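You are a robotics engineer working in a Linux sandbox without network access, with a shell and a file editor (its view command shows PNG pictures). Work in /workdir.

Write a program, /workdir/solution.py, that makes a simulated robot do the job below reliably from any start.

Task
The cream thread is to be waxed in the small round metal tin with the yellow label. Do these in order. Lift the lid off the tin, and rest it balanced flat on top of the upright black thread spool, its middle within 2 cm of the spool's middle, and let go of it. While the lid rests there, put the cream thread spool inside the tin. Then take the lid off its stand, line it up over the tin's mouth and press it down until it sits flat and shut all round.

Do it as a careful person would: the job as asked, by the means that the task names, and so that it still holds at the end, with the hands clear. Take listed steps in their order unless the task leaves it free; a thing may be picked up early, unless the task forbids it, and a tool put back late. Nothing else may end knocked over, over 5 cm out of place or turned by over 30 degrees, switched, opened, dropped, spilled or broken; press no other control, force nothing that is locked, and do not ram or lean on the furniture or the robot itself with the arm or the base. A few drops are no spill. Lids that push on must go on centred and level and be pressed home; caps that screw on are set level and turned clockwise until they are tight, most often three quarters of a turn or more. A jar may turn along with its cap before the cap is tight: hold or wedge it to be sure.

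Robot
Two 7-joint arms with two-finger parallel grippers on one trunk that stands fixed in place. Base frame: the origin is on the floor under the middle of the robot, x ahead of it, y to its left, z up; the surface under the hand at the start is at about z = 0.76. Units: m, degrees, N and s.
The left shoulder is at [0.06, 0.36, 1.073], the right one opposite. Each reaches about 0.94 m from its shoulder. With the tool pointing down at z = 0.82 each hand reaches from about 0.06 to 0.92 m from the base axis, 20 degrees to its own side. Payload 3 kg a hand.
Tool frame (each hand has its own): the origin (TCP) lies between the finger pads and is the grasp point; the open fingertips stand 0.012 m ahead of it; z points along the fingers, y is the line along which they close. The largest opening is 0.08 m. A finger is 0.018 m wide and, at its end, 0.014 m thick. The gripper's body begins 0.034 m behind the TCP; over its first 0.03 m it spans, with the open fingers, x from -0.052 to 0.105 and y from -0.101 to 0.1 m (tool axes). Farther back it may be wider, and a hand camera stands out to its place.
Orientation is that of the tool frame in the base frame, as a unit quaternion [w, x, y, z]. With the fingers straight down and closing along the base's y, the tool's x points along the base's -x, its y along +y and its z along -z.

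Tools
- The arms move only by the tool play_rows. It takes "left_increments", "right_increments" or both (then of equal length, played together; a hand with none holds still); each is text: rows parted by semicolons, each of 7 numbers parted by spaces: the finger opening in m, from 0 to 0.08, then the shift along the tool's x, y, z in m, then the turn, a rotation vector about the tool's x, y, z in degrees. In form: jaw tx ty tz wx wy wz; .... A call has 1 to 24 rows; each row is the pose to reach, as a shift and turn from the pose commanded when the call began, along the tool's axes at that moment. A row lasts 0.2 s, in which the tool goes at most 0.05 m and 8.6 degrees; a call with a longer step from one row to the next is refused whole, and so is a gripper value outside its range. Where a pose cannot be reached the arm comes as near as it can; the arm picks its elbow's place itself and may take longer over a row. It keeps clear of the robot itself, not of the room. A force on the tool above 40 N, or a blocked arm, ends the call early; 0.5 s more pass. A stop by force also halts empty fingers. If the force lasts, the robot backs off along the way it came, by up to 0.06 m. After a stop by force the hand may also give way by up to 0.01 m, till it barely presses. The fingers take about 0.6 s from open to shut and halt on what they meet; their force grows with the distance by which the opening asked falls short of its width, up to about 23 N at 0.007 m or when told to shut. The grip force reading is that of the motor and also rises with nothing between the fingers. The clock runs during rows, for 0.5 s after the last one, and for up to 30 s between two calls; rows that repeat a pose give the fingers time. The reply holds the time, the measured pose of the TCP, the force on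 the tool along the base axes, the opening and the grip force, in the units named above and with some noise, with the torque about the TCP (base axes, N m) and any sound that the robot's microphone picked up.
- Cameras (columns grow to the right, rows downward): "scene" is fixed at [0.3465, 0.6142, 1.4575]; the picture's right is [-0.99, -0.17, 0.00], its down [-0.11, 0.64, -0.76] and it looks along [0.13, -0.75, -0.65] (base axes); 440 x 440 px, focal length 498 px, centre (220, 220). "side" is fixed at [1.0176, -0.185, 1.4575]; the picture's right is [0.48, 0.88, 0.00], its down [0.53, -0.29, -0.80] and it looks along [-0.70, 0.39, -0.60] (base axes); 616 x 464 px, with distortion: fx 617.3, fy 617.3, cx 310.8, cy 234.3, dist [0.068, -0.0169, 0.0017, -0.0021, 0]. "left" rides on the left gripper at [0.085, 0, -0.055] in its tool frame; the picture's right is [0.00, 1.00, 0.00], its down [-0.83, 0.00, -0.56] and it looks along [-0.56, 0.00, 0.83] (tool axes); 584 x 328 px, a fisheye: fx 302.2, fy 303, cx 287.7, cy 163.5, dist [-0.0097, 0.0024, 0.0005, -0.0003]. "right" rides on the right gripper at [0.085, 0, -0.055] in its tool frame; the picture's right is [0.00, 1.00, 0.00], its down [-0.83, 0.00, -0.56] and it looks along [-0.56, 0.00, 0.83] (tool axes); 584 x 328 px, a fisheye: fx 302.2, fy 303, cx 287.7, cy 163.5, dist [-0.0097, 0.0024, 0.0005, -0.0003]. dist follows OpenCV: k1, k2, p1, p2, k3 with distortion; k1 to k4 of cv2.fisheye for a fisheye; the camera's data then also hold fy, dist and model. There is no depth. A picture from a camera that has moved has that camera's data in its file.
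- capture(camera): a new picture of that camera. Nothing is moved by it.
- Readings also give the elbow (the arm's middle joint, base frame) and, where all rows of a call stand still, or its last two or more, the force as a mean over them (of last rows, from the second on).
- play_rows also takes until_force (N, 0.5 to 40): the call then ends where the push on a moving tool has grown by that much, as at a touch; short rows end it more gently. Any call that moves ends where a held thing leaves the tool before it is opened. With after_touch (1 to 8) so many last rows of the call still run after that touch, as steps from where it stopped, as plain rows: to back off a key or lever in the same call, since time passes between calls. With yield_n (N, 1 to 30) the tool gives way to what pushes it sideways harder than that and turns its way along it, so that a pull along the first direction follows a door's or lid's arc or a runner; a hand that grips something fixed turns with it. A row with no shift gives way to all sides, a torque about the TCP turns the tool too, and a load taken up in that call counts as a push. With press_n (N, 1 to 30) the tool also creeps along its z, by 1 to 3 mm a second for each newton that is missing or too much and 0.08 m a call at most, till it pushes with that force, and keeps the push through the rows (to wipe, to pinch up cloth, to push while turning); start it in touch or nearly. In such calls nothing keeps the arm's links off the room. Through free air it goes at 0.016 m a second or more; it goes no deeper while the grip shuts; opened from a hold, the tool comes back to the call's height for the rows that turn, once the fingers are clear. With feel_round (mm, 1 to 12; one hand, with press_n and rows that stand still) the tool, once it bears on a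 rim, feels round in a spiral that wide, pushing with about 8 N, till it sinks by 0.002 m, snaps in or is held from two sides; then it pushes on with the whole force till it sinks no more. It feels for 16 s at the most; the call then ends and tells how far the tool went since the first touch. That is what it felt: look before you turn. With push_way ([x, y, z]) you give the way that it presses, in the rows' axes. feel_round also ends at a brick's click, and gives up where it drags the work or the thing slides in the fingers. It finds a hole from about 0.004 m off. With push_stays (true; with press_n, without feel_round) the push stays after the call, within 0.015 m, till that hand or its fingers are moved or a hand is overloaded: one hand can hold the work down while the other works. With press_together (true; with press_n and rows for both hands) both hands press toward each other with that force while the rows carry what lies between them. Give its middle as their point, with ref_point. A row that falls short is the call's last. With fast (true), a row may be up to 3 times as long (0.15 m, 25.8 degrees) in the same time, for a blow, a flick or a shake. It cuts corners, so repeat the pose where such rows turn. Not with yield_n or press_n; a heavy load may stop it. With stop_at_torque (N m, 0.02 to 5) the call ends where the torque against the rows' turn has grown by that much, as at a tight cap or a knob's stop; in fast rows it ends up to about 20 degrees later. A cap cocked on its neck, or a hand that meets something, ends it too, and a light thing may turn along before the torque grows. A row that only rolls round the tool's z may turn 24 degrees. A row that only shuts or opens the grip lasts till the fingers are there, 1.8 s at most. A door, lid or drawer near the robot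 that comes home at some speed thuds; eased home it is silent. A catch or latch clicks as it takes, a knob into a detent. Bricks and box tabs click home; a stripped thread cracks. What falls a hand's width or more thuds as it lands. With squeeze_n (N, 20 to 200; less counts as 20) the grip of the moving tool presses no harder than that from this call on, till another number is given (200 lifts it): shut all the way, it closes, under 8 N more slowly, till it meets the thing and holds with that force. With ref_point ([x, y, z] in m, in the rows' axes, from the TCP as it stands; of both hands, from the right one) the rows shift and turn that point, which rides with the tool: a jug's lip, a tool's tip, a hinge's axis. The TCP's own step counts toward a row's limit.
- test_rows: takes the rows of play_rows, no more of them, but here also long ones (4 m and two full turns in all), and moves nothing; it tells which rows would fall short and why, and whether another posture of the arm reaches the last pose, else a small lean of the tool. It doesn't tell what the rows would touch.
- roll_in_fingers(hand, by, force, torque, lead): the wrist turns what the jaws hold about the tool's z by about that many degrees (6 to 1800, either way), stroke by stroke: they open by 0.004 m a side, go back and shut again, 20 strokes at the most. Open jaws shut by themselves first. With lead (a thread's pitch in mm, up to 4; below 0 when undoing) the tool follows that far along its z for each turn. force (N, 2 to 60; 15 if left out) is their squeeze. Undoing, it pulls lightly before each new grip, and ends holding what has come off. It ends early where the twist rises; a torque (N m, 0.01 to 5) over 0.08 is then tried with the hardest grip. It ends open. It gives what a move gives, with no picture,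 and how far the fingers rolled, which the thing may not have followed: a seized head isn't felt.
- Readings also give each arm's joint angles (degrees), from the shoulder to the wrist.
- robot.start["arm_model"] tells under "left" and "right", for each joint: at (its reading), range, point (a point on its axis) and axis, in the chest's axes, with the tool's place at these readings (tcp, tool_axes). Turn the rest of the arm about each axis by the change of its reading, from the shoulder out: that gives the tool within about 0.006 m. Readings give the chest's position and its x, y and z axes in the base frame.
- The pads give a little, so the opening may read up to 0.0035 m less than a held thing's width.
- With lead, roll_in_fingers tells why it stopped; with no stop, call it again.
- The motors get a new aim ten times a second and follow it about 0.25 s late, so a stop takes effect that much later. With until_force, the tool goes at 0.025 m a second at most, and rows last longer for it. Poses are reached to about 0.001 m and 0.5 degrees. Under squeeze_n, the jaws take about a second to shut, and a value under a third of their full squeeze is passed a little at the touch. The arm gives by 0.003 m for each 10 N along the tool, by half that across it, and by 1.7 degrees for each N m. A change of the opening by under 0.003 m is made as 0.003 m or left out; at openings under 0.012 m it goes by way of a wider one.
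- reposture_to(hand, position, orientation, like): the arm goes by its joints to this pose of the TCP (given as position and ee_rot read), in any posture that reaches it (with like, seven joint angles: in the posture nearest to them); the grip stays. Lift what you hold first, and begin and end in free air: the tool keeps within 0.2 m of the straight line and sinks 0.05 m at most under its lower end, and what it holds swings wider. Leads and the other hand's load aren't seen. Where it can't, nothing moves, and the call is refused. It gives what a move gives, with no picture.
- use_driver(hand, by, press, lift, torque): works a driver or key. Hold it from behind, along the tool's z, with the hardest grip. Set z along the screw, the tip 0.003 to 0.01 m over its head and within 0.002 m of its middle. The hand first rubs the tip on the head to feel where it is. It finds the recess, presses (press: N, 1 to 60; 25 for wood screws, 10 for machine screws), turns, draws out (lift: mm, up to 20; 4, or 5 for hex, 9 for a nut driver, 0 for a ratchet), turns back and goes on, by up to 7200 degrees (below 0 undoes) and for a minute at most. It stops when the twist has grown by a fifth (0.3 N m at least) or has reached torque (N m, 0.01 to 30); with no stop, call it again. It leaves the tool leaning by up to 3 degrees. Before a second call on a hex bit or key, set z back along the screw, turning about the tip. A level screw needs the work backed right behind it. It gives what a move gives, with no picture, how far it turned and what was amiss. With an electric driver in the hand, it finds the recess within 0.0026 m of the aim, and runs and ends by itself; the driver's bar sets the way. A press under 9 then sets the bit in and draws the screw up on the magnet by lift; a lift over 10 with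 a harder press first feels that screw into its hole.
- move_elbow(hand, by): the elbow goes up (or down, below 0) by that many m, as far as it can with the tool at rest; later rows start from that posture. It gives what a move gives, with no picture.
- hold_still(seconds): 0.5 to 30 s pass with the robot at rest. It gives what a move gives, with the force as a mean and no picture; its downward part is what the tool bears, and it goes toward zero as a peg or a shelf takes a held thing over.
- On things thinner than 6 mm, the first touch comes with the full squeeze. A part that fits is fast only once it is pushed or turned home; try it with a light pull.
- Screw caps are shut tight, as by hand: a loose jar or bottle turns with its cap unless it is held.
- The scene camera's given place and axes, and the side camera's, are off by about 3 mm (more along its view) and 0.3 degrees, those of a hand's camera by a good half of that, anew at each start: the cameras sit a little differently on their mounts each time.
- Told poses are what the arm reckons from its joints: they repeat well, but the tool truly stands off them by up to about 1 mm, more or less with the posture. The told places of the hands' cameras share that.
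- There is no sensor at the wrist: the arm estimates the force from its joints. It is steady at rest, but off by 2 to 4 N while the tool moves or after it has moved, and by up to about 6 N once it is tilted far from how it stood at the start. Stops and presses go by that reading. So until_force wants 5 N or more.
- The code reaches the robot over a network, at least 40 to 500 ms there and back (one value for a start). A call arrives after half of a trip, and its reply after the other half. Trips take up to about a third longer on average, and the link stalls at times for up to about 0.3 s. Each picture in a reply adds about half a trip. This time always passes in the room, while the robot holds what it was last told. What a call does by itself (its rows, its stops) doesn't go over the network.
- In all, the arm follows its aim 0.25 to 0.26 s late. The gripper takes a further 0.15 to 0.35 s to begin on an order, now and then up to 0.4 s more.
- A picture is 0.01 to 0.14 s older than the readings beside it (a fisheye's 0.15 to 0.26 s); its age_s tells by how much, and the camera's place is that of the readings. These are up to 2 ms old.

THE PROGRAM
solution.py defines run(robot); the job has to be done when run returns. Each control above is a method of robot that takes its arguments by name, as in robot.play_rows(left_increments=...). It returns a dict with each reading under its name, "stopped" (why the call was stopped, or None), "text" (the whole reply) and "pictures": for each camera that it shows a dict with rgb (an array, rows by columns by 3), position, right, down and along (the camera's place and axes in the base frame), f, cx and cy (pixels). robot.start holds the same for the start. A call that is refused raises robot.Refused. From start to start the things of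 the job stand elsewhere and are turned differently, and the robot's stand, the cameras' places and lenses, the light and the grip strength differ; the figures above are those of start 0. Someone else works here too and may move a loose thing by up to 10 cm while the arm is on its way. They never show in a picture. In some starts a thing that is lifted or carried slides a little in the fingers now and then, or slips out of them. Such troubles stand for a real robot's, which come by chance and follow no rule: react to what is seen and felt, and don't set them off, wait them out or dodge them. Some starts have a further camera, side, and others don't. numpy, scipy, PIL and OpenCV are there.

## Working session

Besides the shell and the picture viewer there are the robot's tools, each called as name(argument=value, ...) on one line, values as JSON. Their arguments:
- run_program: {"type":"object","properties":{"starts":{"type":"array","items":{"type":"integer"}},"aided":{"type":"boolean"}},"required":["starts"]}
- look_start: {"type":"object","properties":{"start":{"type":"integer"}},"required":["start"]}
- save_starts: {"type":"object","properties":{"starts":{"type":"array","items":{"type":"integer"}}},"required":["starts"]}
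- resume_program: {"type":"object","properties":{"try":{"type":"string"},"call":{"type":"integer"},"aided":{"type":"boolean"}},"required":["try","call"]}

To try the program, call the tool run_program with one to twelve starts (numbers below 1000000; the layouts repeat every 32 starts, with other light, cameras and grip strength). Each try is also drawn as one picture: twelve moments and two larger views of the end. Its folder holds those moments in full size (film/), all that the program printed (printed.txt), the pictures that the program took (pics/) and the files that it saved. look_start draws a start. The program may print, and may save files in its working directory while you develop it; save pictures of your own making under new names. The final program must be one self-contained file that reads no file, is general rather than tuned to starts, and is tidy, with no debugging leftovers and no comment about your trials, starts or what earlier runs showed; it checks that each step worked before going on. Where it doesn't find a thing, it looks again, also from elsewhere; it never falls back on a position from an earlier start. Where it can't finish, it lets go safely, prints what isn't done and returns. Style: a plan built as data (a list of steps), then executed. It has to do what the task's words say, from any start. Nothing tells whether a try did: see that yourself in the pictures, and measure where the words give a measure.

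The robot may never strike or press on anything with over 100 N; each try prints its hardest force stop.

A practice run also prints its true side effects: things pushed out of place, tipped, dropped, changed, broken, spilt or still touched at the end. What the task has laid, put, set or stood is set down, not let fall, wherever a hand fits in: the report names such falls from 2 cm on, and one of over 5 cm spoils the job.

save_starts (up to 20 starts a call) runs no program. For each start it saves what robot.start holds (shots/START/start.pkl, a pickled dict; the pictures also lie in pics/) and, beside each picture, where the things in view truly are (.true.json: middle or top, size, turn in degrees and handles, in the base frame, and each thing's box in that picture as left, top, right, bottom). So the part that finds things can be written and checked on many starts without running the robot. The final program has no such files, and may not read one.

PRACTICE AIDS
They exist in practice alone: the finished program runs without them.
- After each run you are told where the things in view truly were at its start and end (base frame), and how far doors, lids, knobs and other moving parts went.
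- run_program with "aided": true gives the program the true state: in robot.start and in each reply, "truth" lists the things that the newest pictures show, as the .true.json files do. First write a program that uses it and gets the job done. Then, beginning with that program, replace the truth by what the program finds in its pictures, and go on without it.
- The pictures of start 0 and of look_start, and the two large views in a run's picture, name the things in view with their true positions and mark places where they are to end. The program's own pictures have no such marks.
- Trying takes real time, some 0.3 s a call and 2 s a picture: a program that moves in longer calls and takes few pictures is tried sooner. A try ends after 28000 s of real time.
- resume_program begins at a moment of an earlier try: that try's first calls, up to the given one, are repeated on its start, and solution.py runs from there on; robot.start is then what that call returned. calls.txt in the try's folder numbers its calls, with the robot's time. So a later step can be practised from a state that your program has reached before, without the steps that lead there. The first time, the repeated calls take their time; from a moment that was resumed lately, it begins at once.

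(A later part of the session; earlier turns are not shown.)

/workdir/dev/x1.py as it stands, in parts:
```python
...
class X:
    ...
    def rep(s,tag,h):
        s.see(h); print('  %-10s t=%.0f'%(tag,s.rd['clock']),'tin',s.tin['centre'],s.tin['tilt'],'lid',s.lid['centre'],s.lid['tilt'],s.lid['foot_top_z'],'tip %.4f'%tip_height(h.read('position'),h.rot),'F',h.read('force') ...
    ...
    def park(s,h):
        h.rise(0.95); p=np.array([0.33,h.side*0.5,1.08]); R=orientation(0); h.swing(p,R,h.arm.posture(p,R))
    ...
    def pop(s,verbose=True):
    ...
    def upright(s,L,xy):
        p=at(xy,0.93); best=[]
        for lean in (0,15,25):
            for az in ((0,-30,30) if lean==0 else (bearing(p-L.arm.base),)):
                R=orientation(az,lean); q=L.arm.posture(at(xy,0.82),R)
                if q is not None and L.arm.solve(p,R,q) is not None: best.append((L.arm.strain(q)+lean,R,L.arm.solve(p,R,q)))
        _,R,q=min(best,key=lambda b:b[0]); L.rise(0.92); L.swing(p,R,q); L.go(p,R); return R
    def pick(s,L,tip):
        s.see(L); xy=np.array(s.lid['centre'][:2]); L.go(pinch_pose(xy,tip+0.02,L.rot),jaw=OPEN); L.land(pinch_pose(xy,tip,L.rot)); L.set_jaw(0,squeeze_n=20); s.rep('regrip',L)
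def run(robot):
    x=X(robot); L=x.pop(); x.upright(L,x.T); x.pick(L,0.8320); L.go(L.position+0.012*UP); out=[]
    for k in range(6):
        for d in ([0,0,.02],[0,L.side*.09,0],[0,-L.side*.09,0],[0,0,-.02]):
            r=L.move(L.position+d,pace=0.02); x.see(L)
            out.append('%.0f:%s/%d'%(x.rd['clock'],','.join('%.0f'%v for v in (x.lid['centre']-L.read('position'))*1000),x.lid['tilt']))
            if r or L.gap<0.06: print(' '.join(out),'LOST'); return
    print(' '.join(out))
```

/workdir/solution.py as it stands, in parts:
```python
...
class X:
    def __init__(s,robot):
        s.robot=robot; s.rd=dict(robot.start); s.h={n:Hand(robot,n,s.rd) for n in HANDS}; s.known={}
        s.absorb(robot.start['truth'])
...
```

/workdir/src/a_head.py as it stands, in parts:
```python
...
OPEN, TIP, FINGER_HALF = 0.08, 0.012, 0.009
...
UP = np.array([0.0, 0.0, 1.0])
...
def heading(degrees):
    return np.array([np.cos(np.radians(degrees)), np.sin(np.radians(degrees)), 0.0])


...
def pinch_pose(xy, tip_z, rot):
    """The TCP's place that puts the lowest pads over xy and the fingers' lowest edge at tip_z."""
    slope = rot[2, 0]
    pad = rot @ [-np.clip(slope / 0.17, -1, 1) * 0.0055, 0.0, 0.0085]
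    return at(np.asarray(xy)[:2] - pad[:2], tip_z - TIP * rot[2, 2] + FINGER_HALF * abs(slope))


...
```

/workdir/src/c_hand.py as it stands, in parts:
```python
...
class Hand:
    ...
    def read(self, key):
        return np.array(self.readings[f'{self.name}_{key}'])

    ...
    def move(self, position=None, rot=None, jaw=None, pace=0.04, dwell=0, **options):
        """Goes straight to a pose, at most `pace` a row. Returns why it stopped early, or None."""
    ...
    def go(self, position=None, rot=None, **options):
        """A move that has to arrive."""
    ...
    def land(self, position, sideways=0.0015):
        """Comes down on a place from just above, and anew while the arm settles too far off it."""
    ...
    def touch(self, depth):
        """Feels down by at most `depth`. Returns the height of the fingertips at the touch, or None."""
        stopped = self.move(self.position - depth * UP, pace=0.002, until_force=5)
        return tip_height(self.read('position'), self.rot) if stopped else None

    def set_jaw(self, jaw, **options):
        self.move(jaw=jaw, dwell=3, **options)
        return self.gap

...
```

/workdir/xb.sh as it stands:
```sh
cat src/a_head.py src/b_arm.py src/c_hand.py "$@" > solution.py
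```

run_program(starts=[0,3,6,15], aided=true)

```text
start 0: the program ran to its end; ended at 83 s after 93 calls; force stops 0; side effects: none; picture: runs/018_start0/film.png
truly, at the start (base frame, m): small wax polish tin middle [0.462, 0.019, 0.795], turned -79.0 degrees; lid middle [0.462, 0.019, 0.833], turned -79.0 degrees; thread spool middle [0.451, 0.139, 0.781], turned 149.0 degrees; thread spool middle [0.457, -0.058, 0.781], turned -164.0 degrees; vice jaw middle [0.62, -0.318, 0.815], slid to 0.0 (shut 0.0, open 0.012); vice screw middle [0.62, -0.397, 0.812], turned to 0.0 degrees (shut 0.0, open 1440.0); sanding disc middle [0.832, -0.25, 0.835], turned to 0.0 degrees (shut 0.0, open 360.0); barred wing feather middle [0.669, 0.336, 0.764], turned -21.0 degrees; waste quill stub middle [0.586, -0.178, 0.766], turned -81.0 degrees; wooden stirring stick middle [0.695, -0.215, 0.761], turned -98.0 degrees; tin scrap dish middle [0.58, -0.17, 0.772], turned -90.0 degrees; white goose feather middle [0.68, 0.154, 0.77], turned -1.0 degrees; waste quill stub middle [0.598, -0.162, 0.766], turned -69.0 degrees; waste quill stub middle [0.562, -0.178, 0.766], turned -105.0 degrees; waste quill stub middle [0.574, -0.162, 0.766], turned -93.0 degrees; speckled pheasant feather middle [0.691, 0.347, 0.763], turned -11.0 degrees
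truly, at the end (base frame, m): small wax polish tin middle [0.462, 0.018, 0.795], turned -79.0 degrees; lid middle [0.461, -0.037, 0.822], turned -69.0 degrees; thread spool middle [0.451, 0.139, 0.781], turned 149.0 degrees; thread spool middle [0.457, -0.059, 0.781], turned -164.0 degrees; white soaking dish middle [0.595, -0.03, 0.78], turned -90.0 degrees; waste quill stub middle [0.574, -0.162, 0.766], turned -93.0 degrees; waste quill stub middle [0.562, -0.178, 0.766], turned -105.0 degrees; tin scrap dish middle [0.58, -0.17, 0.772], turned -90.0 degrees; waste quill stub middle [0.598, -0.162, 0.766], turned -69.0 degrees; waste quill stub middle [0.586, -0.178, 0.766], turned -81.0 degrees; long feather tray middle [0.68, 0.115, 0.77], turned -90.0 degrees; black-tipped feather middle [0.688, 0.074, 0.769], turned 1.0 degrees; barred tail feather middle [0.684, 0.113, 0.77], turned 0.0 degrees; sanding block middle [0.705, -0.11, 0.776], turned -80.0 degrees; quill sliver middle [0.55, -0.24, 0.76], turned -124.0 degrees; art brush middle [0.72, 0.02, 0.765], turned -2.0 degrees
truly, parts that move: vice jaw slides from 0 (shut) to 12 (open) mm: 0 at the start, 0 to 0 on the way, 0 at the end; vice screw turns from 0 (shut) to 1440 (open) degrees: 0 at the start, 0 to 0 on the way, 0 at the end; sanding disc turns from 0 (shut) to 360 (open) degrees: 0 at the start, 0 to 0 on the way, 0 at the end
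V left 0 cost 15 room 0.010
  held       t=11 tin [0.462, 0.018, 0.795] 0 lid [0.462, 0.018, 0.833] 0 [0.832, 0.835] tip 0.8071 F [-1.8 -0.8  0.5] gap 0.0706 
  touch      t=19 tin [0.462, 0.019, 0.795] 0 lid [0.462, 0.019, 0.833] 0 [0.832, 0.835] tip 0.8352 F [-2.7  1.   2.6] gap 0.0449 
  landed     t=23 tin [0.462, 0.019, 0.795] 0 lid [0.462, 0.019, 0.833] 0 [0.832, 0.835] tip 0.8313 F [-3.   1.4  2.1] gap 0.08 
  pinched    t=25 tin [0.462, 0.018, 0.795] 0 lid [0.462, 0.018, 0.833] 0 [0.832, 0.835] tip 0.8313 F [-2.9  1.1  2. ] gap 0.0686 heard: pop
  pull       t=26 tin [0.462, 0.018, 0.795] 0 lid [0.462, 0.018, 0.835] 0 [0.833, 0.836] tip 0.8327 F [-2.7  1.8  2.1] gap 0.0686 
  pull       t=27 tin [0.462, 0.018, 0.795] 0 lid [0.462, 0.018, 0.837] 0 [0.835, 0.838] tip 0.8350 F [-2.5  1.7  2.1] gap 0.0686 
  pull       t=29 tin [0.462, 0.018, 0.795] 0 lid [0.462, 0.018, 0.838] 0 [0.836, 0.839] tip 0.8357 F [-2.5  1.9  2.1] gap 0.0686 
  pull       t=30 tin [0.462, 0.018, 0.795] 0 lid [0.462, 0.018, 0.839] 0 [0.837, 0.841] tip 0.8370 F [-2.1  2.1  1.7] gap 0.0686 
  open       t=32 tin [0.462, 0.018, 0.795] 0 lid [0.462, 0.018, 0.835] 0 [0.833, 0.836] tip 0.8344 F [-2.4  2.5  1.8] gap 0.0796 
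  free       t=38 tin [0.462, 0.019, 0.795] 0 lid [0.462, 0.018, 0.835] 0 [0.833, 0.836] tip 0.8073 F [0.9 0.2 1.4] gap 0.08 
  regrip     t=52 tin [0.462, 0.018, 0.795] 0 lid [0.462, 0.018, 0.835] 0 [0.833, 0.836] tip 0.8319 F [0.7 1.3 1. ] gap 0.0694 
54:-0,-0,-10/0 56:1,0,-9/0 57:0,0,-9/0 58:1,-0,-10/0 59:-0,0,-9/0 61:0,1,-9/0 62:-0,1,-9/0 63:0,0,-10/0 64:-0,-0,-9/0 66:0,0,-9/0 68:-1,0,-9/0 68:0,-0,-10/0 69:0,0,-10/0 71:0,0,-9/0 73:0,-0,-9/0 74:0,0,-9/0 75:-0,1,-9/0 76:0,0,-9/0 78:1,-0,-9/0 79:-0,0,-10/0 80:-0,0,-9/0 82:-0,0,-12/0 83:-1,-47,-54/29 LOST

start 3: the program ran to its end; ended at 83 s after 95 calls; force stops 0; side effects: wax tin/cap is still touched; picture: runs/018_start3/film.png
truly, at the start (base frame, m): small wax polish tin middle [0.373, -0.031, 0.795], turned 86.0 degrees; lid middle [0.373, -0.031, 0.833], turned 86.0 degrees; thread spool middle [0.489, 0.133, 0.781], turned -133.0 degrees; thread spool middle [0.468, -0.15, 0.781], turned 6.0 degrees; barred wing feather middle [0.669, 0.286, 0.764], turned -21.0 degrees; speckled pheasant feather middle [0.691, 0.297, 0.763], turned -11.0 degrees; tan downy feather middle [0.696, 0.312, 0.764], turned -12.0 degrees; grey goose feather middle [0.727, 0.311, 0.762], turned 39.0 degrees; white goose feather middle [0.68, 0.104, 0.77], turned -1.0 degrees; small pointed feather middle [0.758, 0.279, 0.761], turned -127.0 degrees; small mottled feather middle [0.74, 0.302, 0.76], turned 26.0 degrees; grey down feather middle [0.747, 0.322, 0.764], turned -51.0 degrees; small rust feather middle [0.759, 0.299, 0.76], turned -41.0 degrees; vice jaw middle [0.62, -0.368, 0.815], slid to 0.0 (shut 0.0, open 0.012); short quill rail middle [0.707, 0.38, 0.762], turned -92.0 degrees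; barred tail feather middle [0.684, 0.063, 0.77], turned 0.0 degrees
truly, at the end (base frame, m): small wax polish tin middle [0.373, -0.031, 0.795], turned 86.0 degrees; lid middle [0.374, -0.031, 0.846], turned 83.0 degrees; thread spool middle [0.489, 0.133, 0.781], turned -133.0 degrees; thread spool middle [0.468, -0.15, 0.781], turned 6.0 degrees; white soaking dish middle [0.595, -0.08, 0.78], turned -90.0 degrees; waste quill stub middle [0.574, -0.212, 0.766], turned -93.0 degrees; waste quill stub middle [0.562, -0.228, 0.766], turned -105.0 degrees; tin scrap dish middle [0.58, -0.22, 0.772], turned -90.0 degrees; waste quill stub middle [0.598, -0.212, 0.766], turned -69.0 degrees; waste quill stub middle [0.586, -0.228, 0.766], turned -81.0 degrees; long feather tray middle [0.68, 0.065, 0.77], turned -90.0 degrees; thread spool middle [0.39, 0.3, 0.781], turned -90.0 degrees; barred tail feather middle [0.684, 0.063, 0.77], turned 0.0 degrees; black-tipped feather middle [0.688, 0.024, 0.769], turned 1.0 degrees; white goose feather middle [0.68, 0.104, 0.77], turned -1.0 degrees; sanding block middle [0.705, -0.16, 0.776], turned -80.0 degrees
truly, parts that move: vice jaw slides from 0 (shut) to 12 (open) mm: 0 at the start, 0 to 0 on the way, 0 at the end; vice screw turns from 0 (shut) to 1440 (open) degrees: 0 at the start, 0 to 0 on the way, 0 at the end
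V left -90 cost 15 room 0.028
  held       t=12 tin [0.374, -0.031, 0.795] 0 lid [0.374, -0.031, 0.833] 0 [0.832, 0.835] tip 0.8072 F [ 1.5  0.2 -1.9] gap 0.0716 
  touch      t=19 tin [0.374, -0.031, 0.795] 0 lid [0.374, -0.031, 0.833] 0 [0.832, 0.835] tip 0.8354 F [ 1.4 -4.4  1. ] gap 0.045 
  landed     t=23 tin [0.374, -0.031, 0.795] 0 lid [0.374, -0.031, 0.833] 0 [0.832, 0.835] tip 0.8313 F [ 2.  -3.3 -0.2] gap 0.08 
  pinched    t=25 tin [0.374, -0.031, 0.796] 0 lid [0.374, -0.031, 0.833] 0 [0.832, 0.835] tip 0.8314 F [-1.3 -3.2  0.4] gap 0.0694 
  pull       t=26 tin [0.374, -0.031, 0.796] 0 lid [0.374, -0.031, 0.833] 0 [0.832, 0.835] tip 0.8317 F [-1.1 -4.2 -2.4] gap 0.0694 
  pull       t=27 tin [0.374, -0.031, 0.796] 0 lid [0.374, -0.03, 0.834] 0 [0.831, 0.836] tip 0.8333 F [-1.6 -4.3 -4.3] gap 0.0691 
  pull       t=28 tin [0.374, -0.031, 0.795] 0 lid [0.374, -0.03, 0.836] 1 [0.834, 0.838] tip 0.8362 F [ 0.7 -4.2 -1.5] gap 0.0691 heard: pop
  pull       t=30 tin [0.374, -0.031, 0.795] 0 lid [0.374, -0.03, 0.837] 1 [0.835, 0.84] tip 0.8374 F [ 1.1 -4.1 -1.5] gap 0.0691 
  open       t=32 tin [0.374, -0.031, 0.795] 0 lid [0.374, -0.031, 0.835] 0 [0.833, 0.836] tip 0.8344 F [ 0.5 -3.5  1.2] gap 0.08 
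  free       t=37 tin [0.373, -0.031, 0.795] 0 lid [0.374, -0.031, 0.835] 0 [0.833, 0.836] tip 0.8074 F [ 0.7 -2.1 -3.2] gap 0.08 
  regrip     t=51 tin [0.373, -0.031, 0.795] 0 lid [0.374, -0.031, 0.835] 0 [0.833, 0.836] tip 0.8318 F [ 3.6 -0.4  0.8] gap 0.0691 
53:0,-1,-10/0 55:-1,-1,-9/0 56:1,-1,-9/0 57:1,-1,-9/0 58:1,-1,-9/0 60:0,-1,-10/0 61:0,-1,-9/0 62:1,-1,-9/0 63:0,-1,-9/0 65:0,-0,-10/0 66:0,-0,-9/0 67:1,-0,-9/0 68:0,-1,-9/0 70:1,-1,-9/0 72:-0,-1,-9/0 72:1,-1,-9/0 73:0,-0,-9/0 75:0,-1,-9/0 77:0,-1,-9/0 78:1,-2,-10/0 78:-0,-1,-9/0 80:0,-1,-10/0 82:1,-1,-10/0 83:0,-0,-10/0

start 6: the program ran to its end; ended at 93 s after 95 calls; force stops 0; side effects: wax tin/cap is still touched; picture: runs/018_start6/film.png
truly, at the start (base frame, m): small wax polish tin middle [0.412, 0.071, 0.795], turned -17.0 degrees; lid middle [0.412, 0.071, 0.833], turned -17.0 degrees; thread spool middle [0.372, 0.26, 0.781], turned -115.0 degrees; thread spool middle [0.36, -0.078, 0.781], turned 108.0 degrees; barred wing feather middle [0.619, 0.336, 0.764], turned -21.0 degrees; tan downy feather middle [0.646, 0.362, 0.764], turned -12.0 degrees; speckled pheasant feather middle [0.641, 0.347, 0.763], turned -11.0 degrees; grey goose feather middle [0.677, 0.361, 0.762], turned 39.0 degrees; straight long quill middle [0.63, 0.452, 0.763], turned 2.0 degrees; dark grey feather middle [0.533, 0.44, 0.763], turned 65.0 degrees; short quill rail middle [0.657, 0.43, 0.762], turned -92.0 degrees; grey down feather middle [0.697, 0.373, 0.764], turned -51.0 degrees; small mottled feather middle [0.69, 0.352, 0.76], turned 26.0 degrees; tiny grey feather middle [0.687, 0.326, 0.76], turned 52.0 degrees; small spotted feather middle [0.61, 0.475, 0.763], turned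 6.0 degrees; thick quill rail middle [0.581, 0.485, 0.762], turned -112.0 degrees
truly, at the end (base frame, m): small wax polish tin middle [0.412, 0.071, 0.795], turned -17.0 degrees; lid middle [0.412, 0.072, 0.847], turned -16.0 degrees; thread spool middle [0.372, 0.26, 0.781], turned -115.0 degrees; thread spool middle [0.36, -0.078, 0.781], turned 108.0 degrees; white soaking dish middle [0.545, -0.03, 0.78], turned -90.0 degrees; long feather tray middle [0.63, 0.115, 0.77], turned -90.0 degrees; barred tail feather middle [0.634, 0.113, 0.77], turned 0.0 degrees; black-tipped feather middle [0.638, 0.074, 0.769], turned 1.0 degrees; white goose feather middle [0.63, 0.154, 0.77], turned -1.0 degrees; waste quill stub middle [0.524, -0.162, 0.766], turned -93.0 degrees; tin scrap dish middle [0.53, -0.17, 0.772], turned -90.0 degrees; waste quill stub middle [0.548, -0.162, 0.766], turned -69.0 degrees; art brush middle [0.67, 0.02, 0.765], turned -2.0 degrees; waste quill stub middle [0.536, -0.178, 0.766], turned -81.0 degrees; thread spool middle [0.34, 0.35, 0.781], turned -90.0 degrees; sanding block middle [0.655, -0.11, 0.776], turned -80.0 degrees
truly, parts that move: vice screw turns from 0 (shut) to 1440 (open) degrees: 0 at the start, 0 to 0 on the way, 0 at the end
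V left 0 cost 14 room 0.036
  held       t=13 tin [0.412, 0.072, 0.796] 0 lid [0.412, 0.072, 0.833] 0 [0.832, 0.835] tip 0.8076 F [-0.9 -2.1  2. ] gap 0.0713 
  touch      t=21 tin [0.412, 0.072, 0.795] 0 lid [0.412, 0.072, 0.833] 0 [0.832, 0.835] tip 0.8357 F [2.3 1.7 3.2] gap 0.0451 
  landed     t=25 tin [0.412, 0.072, 0.795] 0 lid [0.412, 0.072, 0.833] 0 [0.832, 0.835] tip 0.8317 F [2.3 0.4 4.1] gap 0.08 
  pinched    t=27 tin [0.412, 0.071, 0.795] 0 lid [0.412, 0.071, 0.833] 0 [0.832, 0.835] tip 0.8318 F [1.2 1.4 3.8] gap 0.0692 
  pull       t=29 tin [0.412, 0.072, 0.796] 0 lid [0.412, 0.072, 0.833] 0 [0.832, 0.835] tip 0.8319 F [1.5 1.1 0.3] gap 0.0692 
  pull       t=30 tin [0.412, 0.071, 0.797] 0 lid [0.412, 0.071, 0.834] 0 [0.833, 0.836] tip 0.8328 F [ 1.4  2.3 -4.8] gap 0.0692 
  pull       t=32 tin [0.412, 0.072, 0.796] 0 lid [0.412, 0.071, 0.838] 0 [0.836, 0.839] tip 0.8361 F [ 1.4 -0.5  2.7] gap 0.0692 heard: pop
  pull       t=33 tin [0.412, 0.072, 0.795] 0 lid [0.411, 0.071, 0.839] 0 [0.837, 0.841] tip 0.8372 F [ 0.  -0.1  0.5] gap 0.0692 
  open       t=36 tin [0.412, 0.072, 0.795] 0 lid [0.412, 0.072, 0.835] 0 [0.833, 0.836] tip 0.8348 F [0.5 0.7 2.7] gap 0.08 
  free       t=41 tin [0.412, 0.072, 0.795] 0 lid [0.412, 0.071, 0.835] 0 [0.833, 0.836] tip 0.8075 F [ 0.8 -1.5  1.3] gap 0.08 
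  regrip     t=56 tin [0.412, 0.071, 0.795] 0 lid [0.412, 0.071, 0.835] 0 [0.833, 0.837] tip 0.8318 F [ 1.2 -1.8  0.7] gap 0.0697 
59:0,0,-9/0 60:0,0,-9/0 62:0,0,-9/0 63:1,0,-9/0 64:-0,-0,-8/0 66:1,-0,-9/0 68:1,-0,-9/0 69:0,0,-9/0 70:0,-1,-9/0 72:0,-0,-9/0 74:1,0,-9/0 75:0,0,-9/0 76:1,0,-9/0 78:1,0,-9/0 80:0,0,-9/0 81:1,-0,-9/0 82:-0,1,-9/0 84:1,-0,-9/0 86:0,-0,-9/0 87:1,0,-9/0 88:1,-0,-9/0 90:0,-0,-9/0 91:0,-0,-8/0 92:0,0,-9/0

start 15: the program ran to its end; ended at 94 s after 97 calls; force stops 0; side effects: wax tin/cap is still touched; picture: runs/018_start15/film.png
truly, at the start (base frame, m): small wax polish tin middle [0.659, -0.178, 0.795], turned 31.0 degrees; lid middle [0.659, -0.178, 0.833], turned 31.0 degrees; thread spool middle [0.805, 0.276, 0.781], turned 41.0 degrees; thread spool middle [0.778, -0.007, 0.781], turned 6.0 degrees; thread spool middle [0.69, 0.35, 0.781], turned -90.0 degrees
truly, at the end (base frame, m): small wax polish tin middle [0.659, -0.178, 0.795], turned 31.0 degrees; lid middle [0.657, -0.176, 0.847], turned 34.0 degrees; thread spool middle [0.805, 0.276, 0.781], turned 41.0 degrees; thread spool middle [0.778, -0.007, 0.781], turned 6.0 degrees; tin scrap dish middle [0.88, -0.17, 0.772], turned -90.0 degrees; waste quill stub middle [0.886, -0.178, 0.766], turned -81.0 degrees; waste quill stub middle [0.898, -0.162, 0.766], turned -69.0 degrees; white soaking dish middle [0.895, -0.03, 0.78], turned -90.0 degrees; vice jaw middle [0.92, -0.318, 0.815], slid to 0.0 (shut 0.0, open 0.012); vice screw middle [0.92, -0.397, 0.812], turned to 0.0 degrees (shut 0.0, open 1440.0); wooden stirring stick middle [0.995, -0.215, 0.761], turned -98.0 degrees; sanding block middle [1.005, -0.11, 0.776],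 turned -80.0 degrees; art brush middle [1.02, 0.02, 0.765], turned -2.0 degrees; black-tipped feather middle [0.988, 0.074, 0.769], turned 1.0 degrees; long feather tray middle [0.98, 0.115, 0.77], turned -90.0 degrees; barred tail feather middle [0.984, 0.113, 0.77], turned 0.0 degrees
truly, parts that move: vice jaw slides from 0 (shut) to 12 (open) mm: 0 at the start, 0 to 0 on the way, 0 at the end; vice screw turns from 0 (shut) to 1440 (open) degrees: 0 at the start, 0 to 0 on the way, 0 at the end
V right 90 cost 11 room 0.164
  held       t=11 tin [0.659, -0.178, 0.796] 0 lid [0.659, -0.178, 0.833] 0 [0.832, 0.835] tip 0.8071 F [-5.2 -5.2  5.2] gap 0.0709 
  touch      t=20 tin [0.659, -0.178, 0.795] 0 lid [0.659, -0.178, 0.833] 0 [0.832, 0.835] tip 0.8346 F [-0.1 -0.7  2.2] gap 0.045 
  landed     t=24 tin [0.659, -0.178, 0.795] 0 lid [0.659, -0.178, 0.833] 0 [0.832, 0.835] tip 0.8309 F [-0.3  0.1  1.6] gap 0.0799 
  pinched    t=27 tin [0.659, -0.178, 0.795] 0 lid [0.659, -0.178, 0.833] 0 [0.832, 0.835] tip 0.8308 F [-1.4  0.5  1.8] gap 0.0686 
  pull       t=28 tin [0.659, -0.178, 0.796] 0 lid [0.659, -0.178, 0.833] 0 [0.832, 0.835] tip 0.8308 F [-2.8  0.4 -0.2] gap 0.0686 
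  pull       t=30 tin [0.659, -0.178, 0.796] 0 lid [0.659, -0.178, 0.834] 0 [0.832, 0.836] tip 0.8315 F [-2.2  0.6 -3.8] gap 0.0686 
  pull       t=31 tin [0.659, -0.178, 0.796] 0 lid [0.66, -0.178, 0.837] 1 [0.835, 0.84] tip 0.8352 F [-0.1  0.6  1.4] gap 0.0686 heard: pop
  pull       t=32 tin [0.659, -0.178, 0.796] 0 lid [0.66, -0.179, 0.839] 1 [0.837, 0.842] tip 0.8368 F [0.  1.  0.7] gap 0.0686 
  open       t=35 tin [0.659, -0.178, 0.796] 0 lid [0.659, -0.178, 0.835] 0 [0.833, 0.836] tip 0.8336 F [0.2 0.1 1.7] gap 0.0796 
  free       t=41 tin [0.659, -0.178, 0.795] 0 lid [0.659, -0.178, 0.835] 0 [0.833, 0.836] tip 0.8072 F [-4.4 -3.3  5.4] gap 0.0799 
  regrip     t=56 tin [0.659, -0.178, 0.795] 0 lid [0.659, -0.177, 0.835] 0 [0.833, 0.836] tip 0.8319 F [1.7 0.1 1.7] gap 0.0689 
58:-3,4,-10/0 60:-3,4,-11/0 62:-3,4,-12/0 63:-3,3,-12/0 64:-3,3,-11/0 66:-3,4,-11/0 68:-4,2,-11/0 69:-4,3,-12/0 70:-3,3,-12/0 72:-3,4,-12/0 74:-3,4,-11/0 75:-3,3,-11/0 76:-3,3,-11/0 78:-4,5,-11/0 80:-4,4,-12/0 81:-4,4,-11/0 82:-4,4,-11/0 84:-4,5,-11/0 86:-5,5,-12/0 87:-5,5,-12/0 88:-5,5,-11/0 90:-5,4,-11/0 92:-5,5,-12/0 94:-5,5,-12/0
```

```bash
cd /workdir
python - <<'E'
s=open('dev/x1.py').read()
s=s[:s.index('def run(robot)')]
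s="LOG=open('log.txt','w')\ndef print(*a): LOG.write(' '.join(str(v) for v in a)+'\\n'); LOG.flush()\n"+s
open('dev/x0.py','w').write(s)
E
cat > dev/x2.py <<'E'
def run(robot):
    x=X(robot); L=x.h['right']; x.park(x.h['left']); x.upright(L,x.T)
    def feel(tag,jaw=0.03):
        L.go(pinch_pose(x.T,0.842,L.rot),jaw=jaw,dwell=2); z=L.touch(0.012); x.rep(tag,L); L.go(L.position+0.006*UP); return z
    feel('ref'); feel('ref')
    for off in (0.0,0.002,0.004,0.006):
        L=x.pop(); x.upright(L,x.T); x.pick(L,0.8320); p=L.position.copy(); L.go(p+0.008*UP); print('=== offset',off)
        L.land(p+[off,0,0.0003]); x.rep('placed',L); L.set_jaw(OPEN); L.go(L.position+0.012*UP); x.rep('let go',L)
        z=feel('feel'); L.go(pinch_pose(x.T,z,L.rot))
        for k in range(6):
            L.move(L.position-0.0018*UP,dwell=2); x.rep('press',L)
        L.go(pinch_pose(x.T,0.845,L.rot)); x.rep('off',L); feel('after')
    x.pop()
E
sh xb.sh dev/x0.py dev/x2.py
```

```text
(no output)
```

run_program(starts=[3], aided=true)

```text
start 3: the program ran to its end; ended at 387 s after 396 calls; force stops 0; side effects: none; picture: runs/019_start3/film.png
truly, at the start (base frame, m): small wax polish tin middle [0.373, -0.031, 0.795], turned 86.0 degrees; lid middle [0.373, -0.031, 0.833], turned 86.0 degrees; thread spool middle [0.489, 0.133, 0.781], turned -133.0 degrees; thread spool middle [0.468, -0.15, 0.781], turned 6.0 degrees; barred wing feather middle [0.669, 0.286, 0.764], turned -21.0 degrees; speckled pheasant feather middle [0.691, 0.297, 0.763], turned -11.0 degrees; tan downy feather middle [0.696, 0.312, 0.764], turned -12.0 degrees; grey goose feather middle [0.727, 0.311, 0.762], turned 39.0 degrees; white goose feather middle [0.68, 0.104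, 0.77], turned -1.0 degrees; small pointed feather middle [0.758, 0.279, 0.761], turned -127.0 degrees; small mottled feather middle [0.74, 0.302, 0.76], turned 26.0 degrees; grey down feather middle [0.747, 0.322, 0.764], turned -51.0 degrees; small rust feather middle [0.759, 0.299, 0.76], turned -41.0 degrees; vice jaw middle [0.62, -0.368, 0.815], slid to 0.0 (shut 0.0, open 0.012); short quill rail middle [0.707, 0.38, 0.762], turned -92.0 degrees; barred tail feather middle [0.684, 0.063, 0.77], turned 0.0 degrees
truly, at the end (base frame, m): small wax polish tin middle [0.376, -0.032, 0.795], turned 86.0 degrees; lid middle [0.375, -0.035, 0.833], turned 71.0 degrees; thread spool middle [0.489, 0.133, 0.781], turned -133.0 degrees; thread spool middle [0.468, -0.15, 0.781], turned 6.0 degrees; white soaking dish middle [0.595, -0.08, 0.78], turned -90.0 degrees; waste quill stub middle [0.562, -0.228, 0.766], turned -105.0 degrees; waste quill stub middle [0.574, -0.212, 0.766], turned -93.0 degrees; tin scrap dish middle [0.58, -0.22, 0.772], turned -90.0 degrees; waste quill stub middle [0.586, -0.228, 0.766], turned -81.0 degrees; waste quill stub middle [0.598, -0.212, 0.766], turned -69.0 degrees; thread spool middle [0.39, 0.3, 0.781], turned -90.0 degrees; sanding block middle [0.705, -0.16, 0.776], turned -80.0 degrees; vice jaw middle [0.62, -0.368, 0.815], slid to 0.0 (shut 0.0, open 0.012); black-tipped feather middle [0.688, 0.024, 0.769], turned 1.0 degrees; long feather tray middle [0.68, 0.065, 0.77], turned -90.0 degrees; wooden stirring stick middle [0.695, -0.265, 0.761], turned -98.0 degrees
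truly, parts that move: vice jaw slides from 0 (shut) to 12 (open) mm: 0 at the start, 0 to 0 on the way, 0 at the end; vice screw turns from 0 (shut) to 1440 (open) degrees: 0 at the start, 0 to 0 on the way, 0 at the end; sanding disc turns from 0 (shut) to 360 (open) degrees: 0 at the start, 0 to 0 on the way, 0 at the end
```

```bash
cd /workdir && grep -vE "^  (held|touch|landed|pinched|open|free)" runs/019_start3/log.txt | grep -vE "^  pull.*[0-9] $" | sed 's/tin \[/[/; s/  */ /g'
```

```text
 ref t=8 [0.373, -0.031, 0.795] 0 lid [0.373, -0.031, 0.833] 0 [0.832, 0.835] tip 0.8358 F [ 1.3 -2.3 0.7] gap 0.0295 
 ref t=12 [0.373, -0.031, 0.795] 0 lid [0.373, -0.031, 0.833] 0 [0.832, 0.835] tip 0.8359 F [ 0.9 -1.6 0.5] gap 0.0295 
V left -90 cost 15 room 0.028
 pull t=41 [0.373, -0.031, 0.795] 0 lid [0.373, -0.028, 0.835] 1 [0.833, 0.837] tip 0.8341 F [ 0.7 -4.5 -1.3] gap 0.0685 heard: pop
 regrip t=67 [0.373, -0.031, 0.795] 0 lid [0.373, -0.029, 0.835] 0 [0.833, 0.836] tip 0.8321 F [ 3.1 -3.4 -1.5] gap 0.0694 
=== offset 0.0
 placed t=73 [0.373, -0.031, 0.795] 0 lid [0.373, -0.029, 0.835] 0 [0.833, 0.837] tip 0.8326 F [ 0.6 -1.7 -0.5] gap 0.0694 
 let go t=75 [0.373, -0.031, 0.795] 0 lid [0.373, -0.029, 0.835] 0 [0.833, 0.836] tip 0.8444 F [ 0.6 -2.7 -0.6] gap 0.08 
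 feel t=78 [0.373, -0.031, 0.795] 0 lid [0.373, -0.029, 0.835] 0 [0.833, 0.836] tip 0.8370 F [ 2.3 -2.9 0.1] gap 0.0291 heard: snap
 press t=81 [0.373, -0.031, 0.795] 0 lid [0.373, -0.029, 0.835] 0 [0.833, 0.836] tip 0.8368 F [ 0.8 -0.5 3.3] gap 0.0291 
 press t=82 [0.373, -0.031, 0.795] 0 lid [0.373, -0.029, 0.835] 0 [0.833, 0.836] tip 0.8367 F [-1.8 -4. 10.1] gap 0.0291 
 press t=84 [0.373, -0.031, 0.795] 0 lid [0.373, -0.029, 0.835] 0 [0.833, 0.836] tip 0.8367 F [-1.4 -2.6 12.2] gap 0.0291 
 press t=85 [0.373, -0.031, 0.795] 0 lid [0.373, -0.029, 0.834] 0 [0.833, 0.836] tip 0.8366 F [-2.6 -4. 18. ] gap 0.0291 
 press t=86 [0.373, -0.031, 0.795] 0 lid [0.373, -0.028, 0.834] 0 [0.833, 0.836] tip 0.8365 F [-3.9 -5.5 23.8] gap 0.0291 
 press t=88 [0.373, -0.031, 0.795] 0 lid [0.374, -0.028, 0.834] 0 [0.833, 0.836] tip 0.8365 F [-5.1 -6.8 29.7] gap 0.0291 
 off t=89 [0.373, -0.031, 0.795] 0 lid [0.374, -0.028, 0.835] 0 [0.833, 0.836] tip 0.8436 F [ 1.8 -3.2 -2.7] gap 0.0291 
 after t=91 [0.373, -0.031, 0.795] 0 lid [0.374, -0.028, 0.835] 0 [0.833, 0.836] tip 0.8371 F [ 2.9 -2.7 0.6] gap 0.0291 
V left -90 cost 15 room 0.028
 pull t=123 [0.373, -0.03, 0.796] 0 lid [0.373, -0.029, 0.838] 5 [0.833, 0.844] tip 0.8374 F [-0.2 -2.3 -0.7] gap 0.0688 heard: pop
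 regrip t=154 [0.373, -0.031, 0.795] 0 lid [0.374, -0.032, 0.835] 0 [0.833, 0.836] tip 0.8324 F [ 1.5 -1. -1.6] gap 0.0698 
=== offset 0.002
 placed t=158 [0.376, -0.032, 0.795] 0 lid [0.376, -0.031, 0.835] 0 [0.833, 0.837] tip 0.8325 F [ 2. -1.3 -2.5] gap 0.0698 
 let go t=160 [0.376, -0.032, 0.795] 0 lid [0.376, -0.032, 0.835] 0 [0.833, 0.836] tip 0.8453 F [ 2.4 -1.8 -2.5] gap 0.0797 
 feel t=163 [0.376, -0.032, 0.795] 0 lid [0.376, -0.031, 0.835] 0 [0.833, 0.836] tip 0.8370 F [ 4. -2.5 2.2] gap 0.0316 heard: snap
 press t=166 [0.376, -0.032, 0.795] 0 lid [0.376, -0.031, 0.835] 0 [0.833, 0.836] tip 0.8366 F [ 1.2 -3.7 5.3] gap 0.0316 
 press t=167 [0.376, -0.032, 0.795] 0 lid [0.376, -0.031, 0.835] 0 [0.833, 0.836] tip 0.8365 F [ 0.5 -4.7 8.5] gap 0.0316 
 press t=168 [0.376, -0.032, 0.795] 0 lid [0.376, -0.031, 0.834] 0 [0.833, 0.836] tip 0.8365 F [-0.8 -6.1 14.1] gap 0.0316 
 press t=170 [0.376, -0.031, 0.795] 0 lid [0.376, -0.031, 0.834] 0 [0.833, 0.836] tip 0.8364 F [-1.9 -7.6 20. ] gap 0.0316 
 press t=171 [0.376, -0.031, 0.795] 0 lid [0.376, -0.031, 0.834] 0 [0.833, 0.836] tip 0.8365 F [-2.9 -8.9 25.8] gap 0.0316 
 press t=172 [0.376, -0.031, 0.795] 0 lid [0.376, -0.031, 0.834] 0 [0.833, 0.836] tip 0.8365 F [-2.5 -7.4 27.9] gap 0.0316 
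 off t=173 [0.376, -0.031, 0.795] 0 lid [0.376, -0.031, 0.835] 0 [0.833, 0.836] tip 0.8440 F [ 1.2 -3.9 0.5] gap 0.0316 
 after t=176 [0.376, -0.031, 0.795] 0 lid [0.376, -0.031, 0.835] 0 [0.833, 0.836] tip 0.8369 F [ 0.9 -0.9 2.1] gap 0.0316 
V left -90 cost 15 room 0.028
 pull t=205 [0.376, -0.031, 0.795] 0 lid [0.376, -0.031, 0.839] 0 [0.837, 0.84] tip 0.8371 F [ 1.9 -1.8 -0.5] gap 0.0691 heard: pop
 regrip t=228 [0.376, -0.032, 0.795] 0 lid [0.376, -0.032, 0.835] 0 [0.833, 0.837] tip 0.8320 F [ 0.5 -2. 0.6] gap 0.0698 
=== offset 0.004
 placed t=231 [0.376, -0.032, 0.795] 0 lid [0.38, -0.032, 0.835] 0 [0.833, 0.837] tip 0.8320 F [ 1.5 -1.8 0.7] gap 0.0698 
 let go t=234 [0.376, -0.032, 0.795] 0 lid [0.381, -0.033, 0.833] 0 [0.831, 0.834] tip 0.8446 F [ 0.9 -0.8 -2.2] gap 0.0797 
 feel t=236 [0.376, -0.032, 0.795] 0 lid [0.381, -0.033, 0.833] 0 [0.831, 0.835] tip 0.8352 F [ 1.7 -3.9 -1.3] gap 0.0319 
 press t=239 [0.376, -0.032, 0.795] 0 lid [0.381, -0.033, 0.833] 0 [0.831, 0.835] tip 0.8351 F [-0.3 -3.2 5.8] gap 0.0288 
 press t=240 [0.376, -0.032, 0.795] 0 lid [0.382, -0.033, 0.833] 0 [0.831, 0.835] tip 0.8350 F [ 0.3 -1.9 7.9] gap 0.0288 
 press t=242 [0.376, -0.032, 0.795] 0 lid [0.382, -0.033, 0.833] 0 [0.831, 0.835] tip 0.8349 F [-0.8 -3.2 13.6] gap 0.0288 
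 press t=243 [0.376, -0.032, 0.795] 0 lid [0.382, -0.033, 0.833] 0 [0.831, 0.835] tip 0.8348 F [-1.8 -4.5 19.2] gap 0.0288 
 press t=244 [0.376, -0.032, 0.795] 0 lid [0.382, -0.033, 0.833] 0 [0.831, 0.835] tip 0.8346 F [-2.9 -5.9 25. ] gap 0.0288 
 press t=246 [0.376, -0.032, 0.795] 0 lid [0.382, -0.032, 0.833] 0 [0.83, 0.835] tip 0.8346 F [-0.3 -5.2 26.7] gap 0.0288 
 off t=247 [0.376, -0.032, 0.795] 0 lid [0.382, -0.032, 0.833] 0 [0.831, 0.834] tip 0.8444 F [ 1.6 -1.6 -1.1] gap 0.0288 
 after t=250 [0.376, -0.032, 0.795] 0 lid [0.382, -0.032, 0.833] 0 [0.831, 0.835] tip 0.8350 F [ 1.4 -2.2 1.9] gap 0.0288 
V left -90 cost 15 room 0.028
 pull t=282 [0.377, -0.032, 0.796] 0 lid [0.376, -0.033, 0.837] 0 [0.835, 0.839] tip 0.8354 F [-0.8 -3.5 0.1] gap 0.0688 heard: pop
 regrip t=314 [0.376, -0.032, 0.795] 0 lid [0.377, -0.032, 0.835] 0 [0.833, 0.836] tip 0.8332 F [ 1.2 -1.6 -1.3] gap 0.0698 
=== offset 0.006
 placed t=321 [0.376, -0.032, 0.795] 0 lid [0.383, -0.032, 0.834] 0 [0.832, 0.836] tip 0.8326 F [ 2.2 -1.5 1.9] gap 0.0698 
 let go t=324 [0.376, -0.032, 0.795] 0 lid [0.383, -0.032, 0.833] 0 [0.831, 0.834] tip 0.8453 F [ 0.8 -2.5 -2.2] gap 0.0797 
 feel t=327 [0.376, -0.032, 0.795] 0 lid [0.383, -0.032, 0.833] 0 [0.831, 0.835] tip 0.8349 F [ 1. -1.8 -1.2] gap 0.0304 
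 press t=330 [0.376, -0.032, 0.795] 0 lid [0.383, -0.032, 0.833] 0 [0.831, 0.835] tip 0.8349 F [ 0.2 -2.2 4.2] gap 0.0304 
 press t=331 [0.376, -0.032, 0.795] 0 lid [0.383, -0.032, 0.833] 0 [0.831, 0.835] tip 0.8349 F [-0.4 -2.9 7.1] gap 0.0304 
 press t=333 [0.376, -0.032, 0.795] 0 lid [0.383, -0.031, 0.833] 0 [0.831, 0.835] tip 0.8348 F [-1.4 -3.6 12.1] gap 0.0304 
 press t=334 [0.376, -0.032, 0.795] 0 lid [0.384, -0.031, 0.833] 0 [0.831, 0.835] tip 0.8347 F [-1.7 -3.1 16.9] gap 0.0304 
 press t=335 [0.377, -0.032, 0.795] 0 lid [0.384, -0.031, 0.833] 0 [0.831, 0.835] tip 0.8346 F [-2.8 -4.3 22.4] gap 0.0304 
 press t=336 [0.377, -0.032, 0.795] 0 lid [0.384, -0.031, 0.833] 1 [0.83, 0.835] tip 0.8345 F [-2.1 -2.5 24.1] gap 0.0304 
 off t=337 [0.377, -0.032, 0.795] 0 lid [0.384, -0.031, 0.833] 0 [0.831, 0.834] tip 0.8447 F [ 2.5 -0.9 -2.1] gap 0.0304 
 after t=340 [0.377, -0.032, 0.795] 0 lid [0.384, -0.031, 0.833] 0 [0.831, 0.835] tip 0.8349 F [ 2. -1.6 -0.2] gap 0.0304 
V left -90 cost 15 room 0.028
```

```bash
cd /workdir && awk '$2>157 && $2<165' runs/019_start3/calls.txt; head -c 300 dev/model0.py; echo; sed -i 's/^        s.robot=robot; s.rd=/        robot.start.setdefault("arm_model",MODEL0["arm_model"]); s.robot=robot; s.rd=/' dev/x0.py; cat > xb.sh <<'E'
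cat src/a_head.py src/b_arm.py src/c_hand.py dev/model0.py "$@" > solution.py
E
cat > dev/x3.py <<'E'
def run(robot):
    robot.start['truth']=robot.capture(camera='right')['truth']
    x=X(robot); L=x.h['right']; x.rep('start',L); T=x.T
    def feel(tag,xy,jaw=0.0):
        L.go(pinch_pose(xy,0.842,L.rot),jaw=jaw,dwell=2); z=L.touch(0.012); x.rep(tag,L); L.go(L.position+0.006*UP); return z
    L.set_jaw(0)
    L.go(pinch_pose(T,0.840,L.rot)); print('slow')
    for k in range(14):
        r=L.move(L.position-0.0013*UP,dwell=2); x.rep('press',L)
        if r: print(r); break
    feel('after',T)
    for a in (0,180,90,270,45,225,135,315):
        xy=T+0.025*heading(a)[:2]; z=feel('rim %d'%a,xy); L.go(pinch_pose(xy,z,L.rot)); L.move(L.position-0.010*UP,pace=0.002,dwell=3); x.rep('pushed',L); L.go(pinch_pose(xy,0.845,L.rot))
    feel('after',T)
E
sh xb.sh dev/x0.py dev/x3.py
```

```text
156 157.6 s play_rows
157 157.7 s capture
158 159.5 s play_rows
159 160.2 s play_rows
160 160.3 s capture
161 161.5 s play_rows
162 163.0 s play_rows
163 163.1 s capture
164 163.9 s play_rows
165 164.6 s play_rows
MODEL0={'arm_model': {'left': {'at': [6.42, 4.67, 4.97, 116.91, -0.48, 58.45, 11.61], 'range': [[-164.0, 164.0], [-99.0, 99.0], [-164.0, 164.0], [6.0, 174.0], [-164.0, 164.0], [-33.0, 179.0], [-209.0, 119.0]], 'point': [[0.06, 0.36, 0.0], [0.06, 0.36, 0.0], [0.0856, 0.3571, 0.315], [0.1662, 0.3409, 
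```

resume_program(try="019_start3", call=160, aided=true)

```text
start 3: the program ran to its end; ended at 249 s after 104 calls; force stops 1, the hardest at 44 N; side effects: none; picture: runs/020_start3/film.png
truly, at the start (base frame, m): small wax polish tin middle [0.373, -0.031, 0.795], turned 86.0 degrees; lid middle [0.373, -0.031, 0.833], turned 86.0 degrees; thread spool middle [0.489, 0.133, 0.781], turned -133.0 degrees; thread spool middle [0.468, -0.15, 0.781], turned 6.0 degrees; barred wing feather middle [0.669, 0.286, 0.764], turned -21.0 degrees; speckled pheasant feather middle [0.691, 0.297, 0.763], turned -11.0 degrees; tan downy feather middle [0.696, 0.312, 0.764], turned -12.0 degrees; grey goose feather middle [0.727, 0.311, 0.762], turned 39.0 degrees; white goose feather middle [0.68, 0.104, 0.77], turned -1.0 degrees; small pointed feather middle [0.758, 0.279, 0.761], turned -127.0 degrees; small mottled feather middle [0.74, 0.302, 0.76], turned 26.0 degrees; grey down feather middle [0.747, 0.322, 0.764], turned -51.0 degrees; small rust feather middle [0.759, 0.299, 0.76], turned -41.0 degrees; vice jaw middle [0.62, -0.368, 0.815], slid to 0.0 (shut 0.0, open 0.012); short quill rail middle [0.707, 0.38, 0.762], turned -92.0 degrees; barred tail feather middle [0.684, 0.063, 0.77], turned 0.0 degrees
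truly, at the end (base frame, m): small wax polish tin middle [0.377, -0.03, 0.795], turned 87.0 degrees; lid middle [0.378, -0.029, 0.835], turned 75.0 degrees; thread spool middle [0.489, 0.133, 0.781], turned -133.0 degrees; thread spool middle [0.468, -0.15, 0.781], turned 6.0 degrees; white soaking dish middle [0.595, -0.08, 0.78], turned -90.0 degrees; waste quill stub middle [0.574, -0.212, 0.766], turned -93.0 degrees; waste quill stub middle [0.562, -0.228, 0.766], turned -105.0 degrees; tin scrap dish middle [0.58, -0.22, 0.772], turned -90.0 degrees; waste quill stub middle [0.598, -0.212, 0.766], turned -69.0 degrees; waste quill stub middle [0.586, -0.228, 0.766], turned -81.0 degrees; quill sliver middle [0.55, -0.29, 0.76], turned -124.0 degrees; long feather tray middle [0.68, 0.065, 0.77], turned -90.0 degrees; black-tipped feather middle [0.688, 0.024, 0.769], turned 1.0 degrees; barred tail feather middle [0.684, 0.063, 0.77], turned 0.0 degrees; thread spool middle [0.39, 0.3, 0.781], turned -90.0 degrees; white goose feather middle [0.68, 0.104, 0.77], turned -1.0 degrees
truly, parts that move: vice jaw slides from 0 (shut) to 12 (open) mm: 0 at the start, 0 to 0 on the way, 0 at the end; vice screw turns from 0 (shut) to 1440 (open) degrees: 0 at the start, 0 to 0 on the way, 0 at the end; sanding disc turns from 0 (shut) to 360 (open) degrees: 0 at the start, 0 to 0 on the way, 0 at the end
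```

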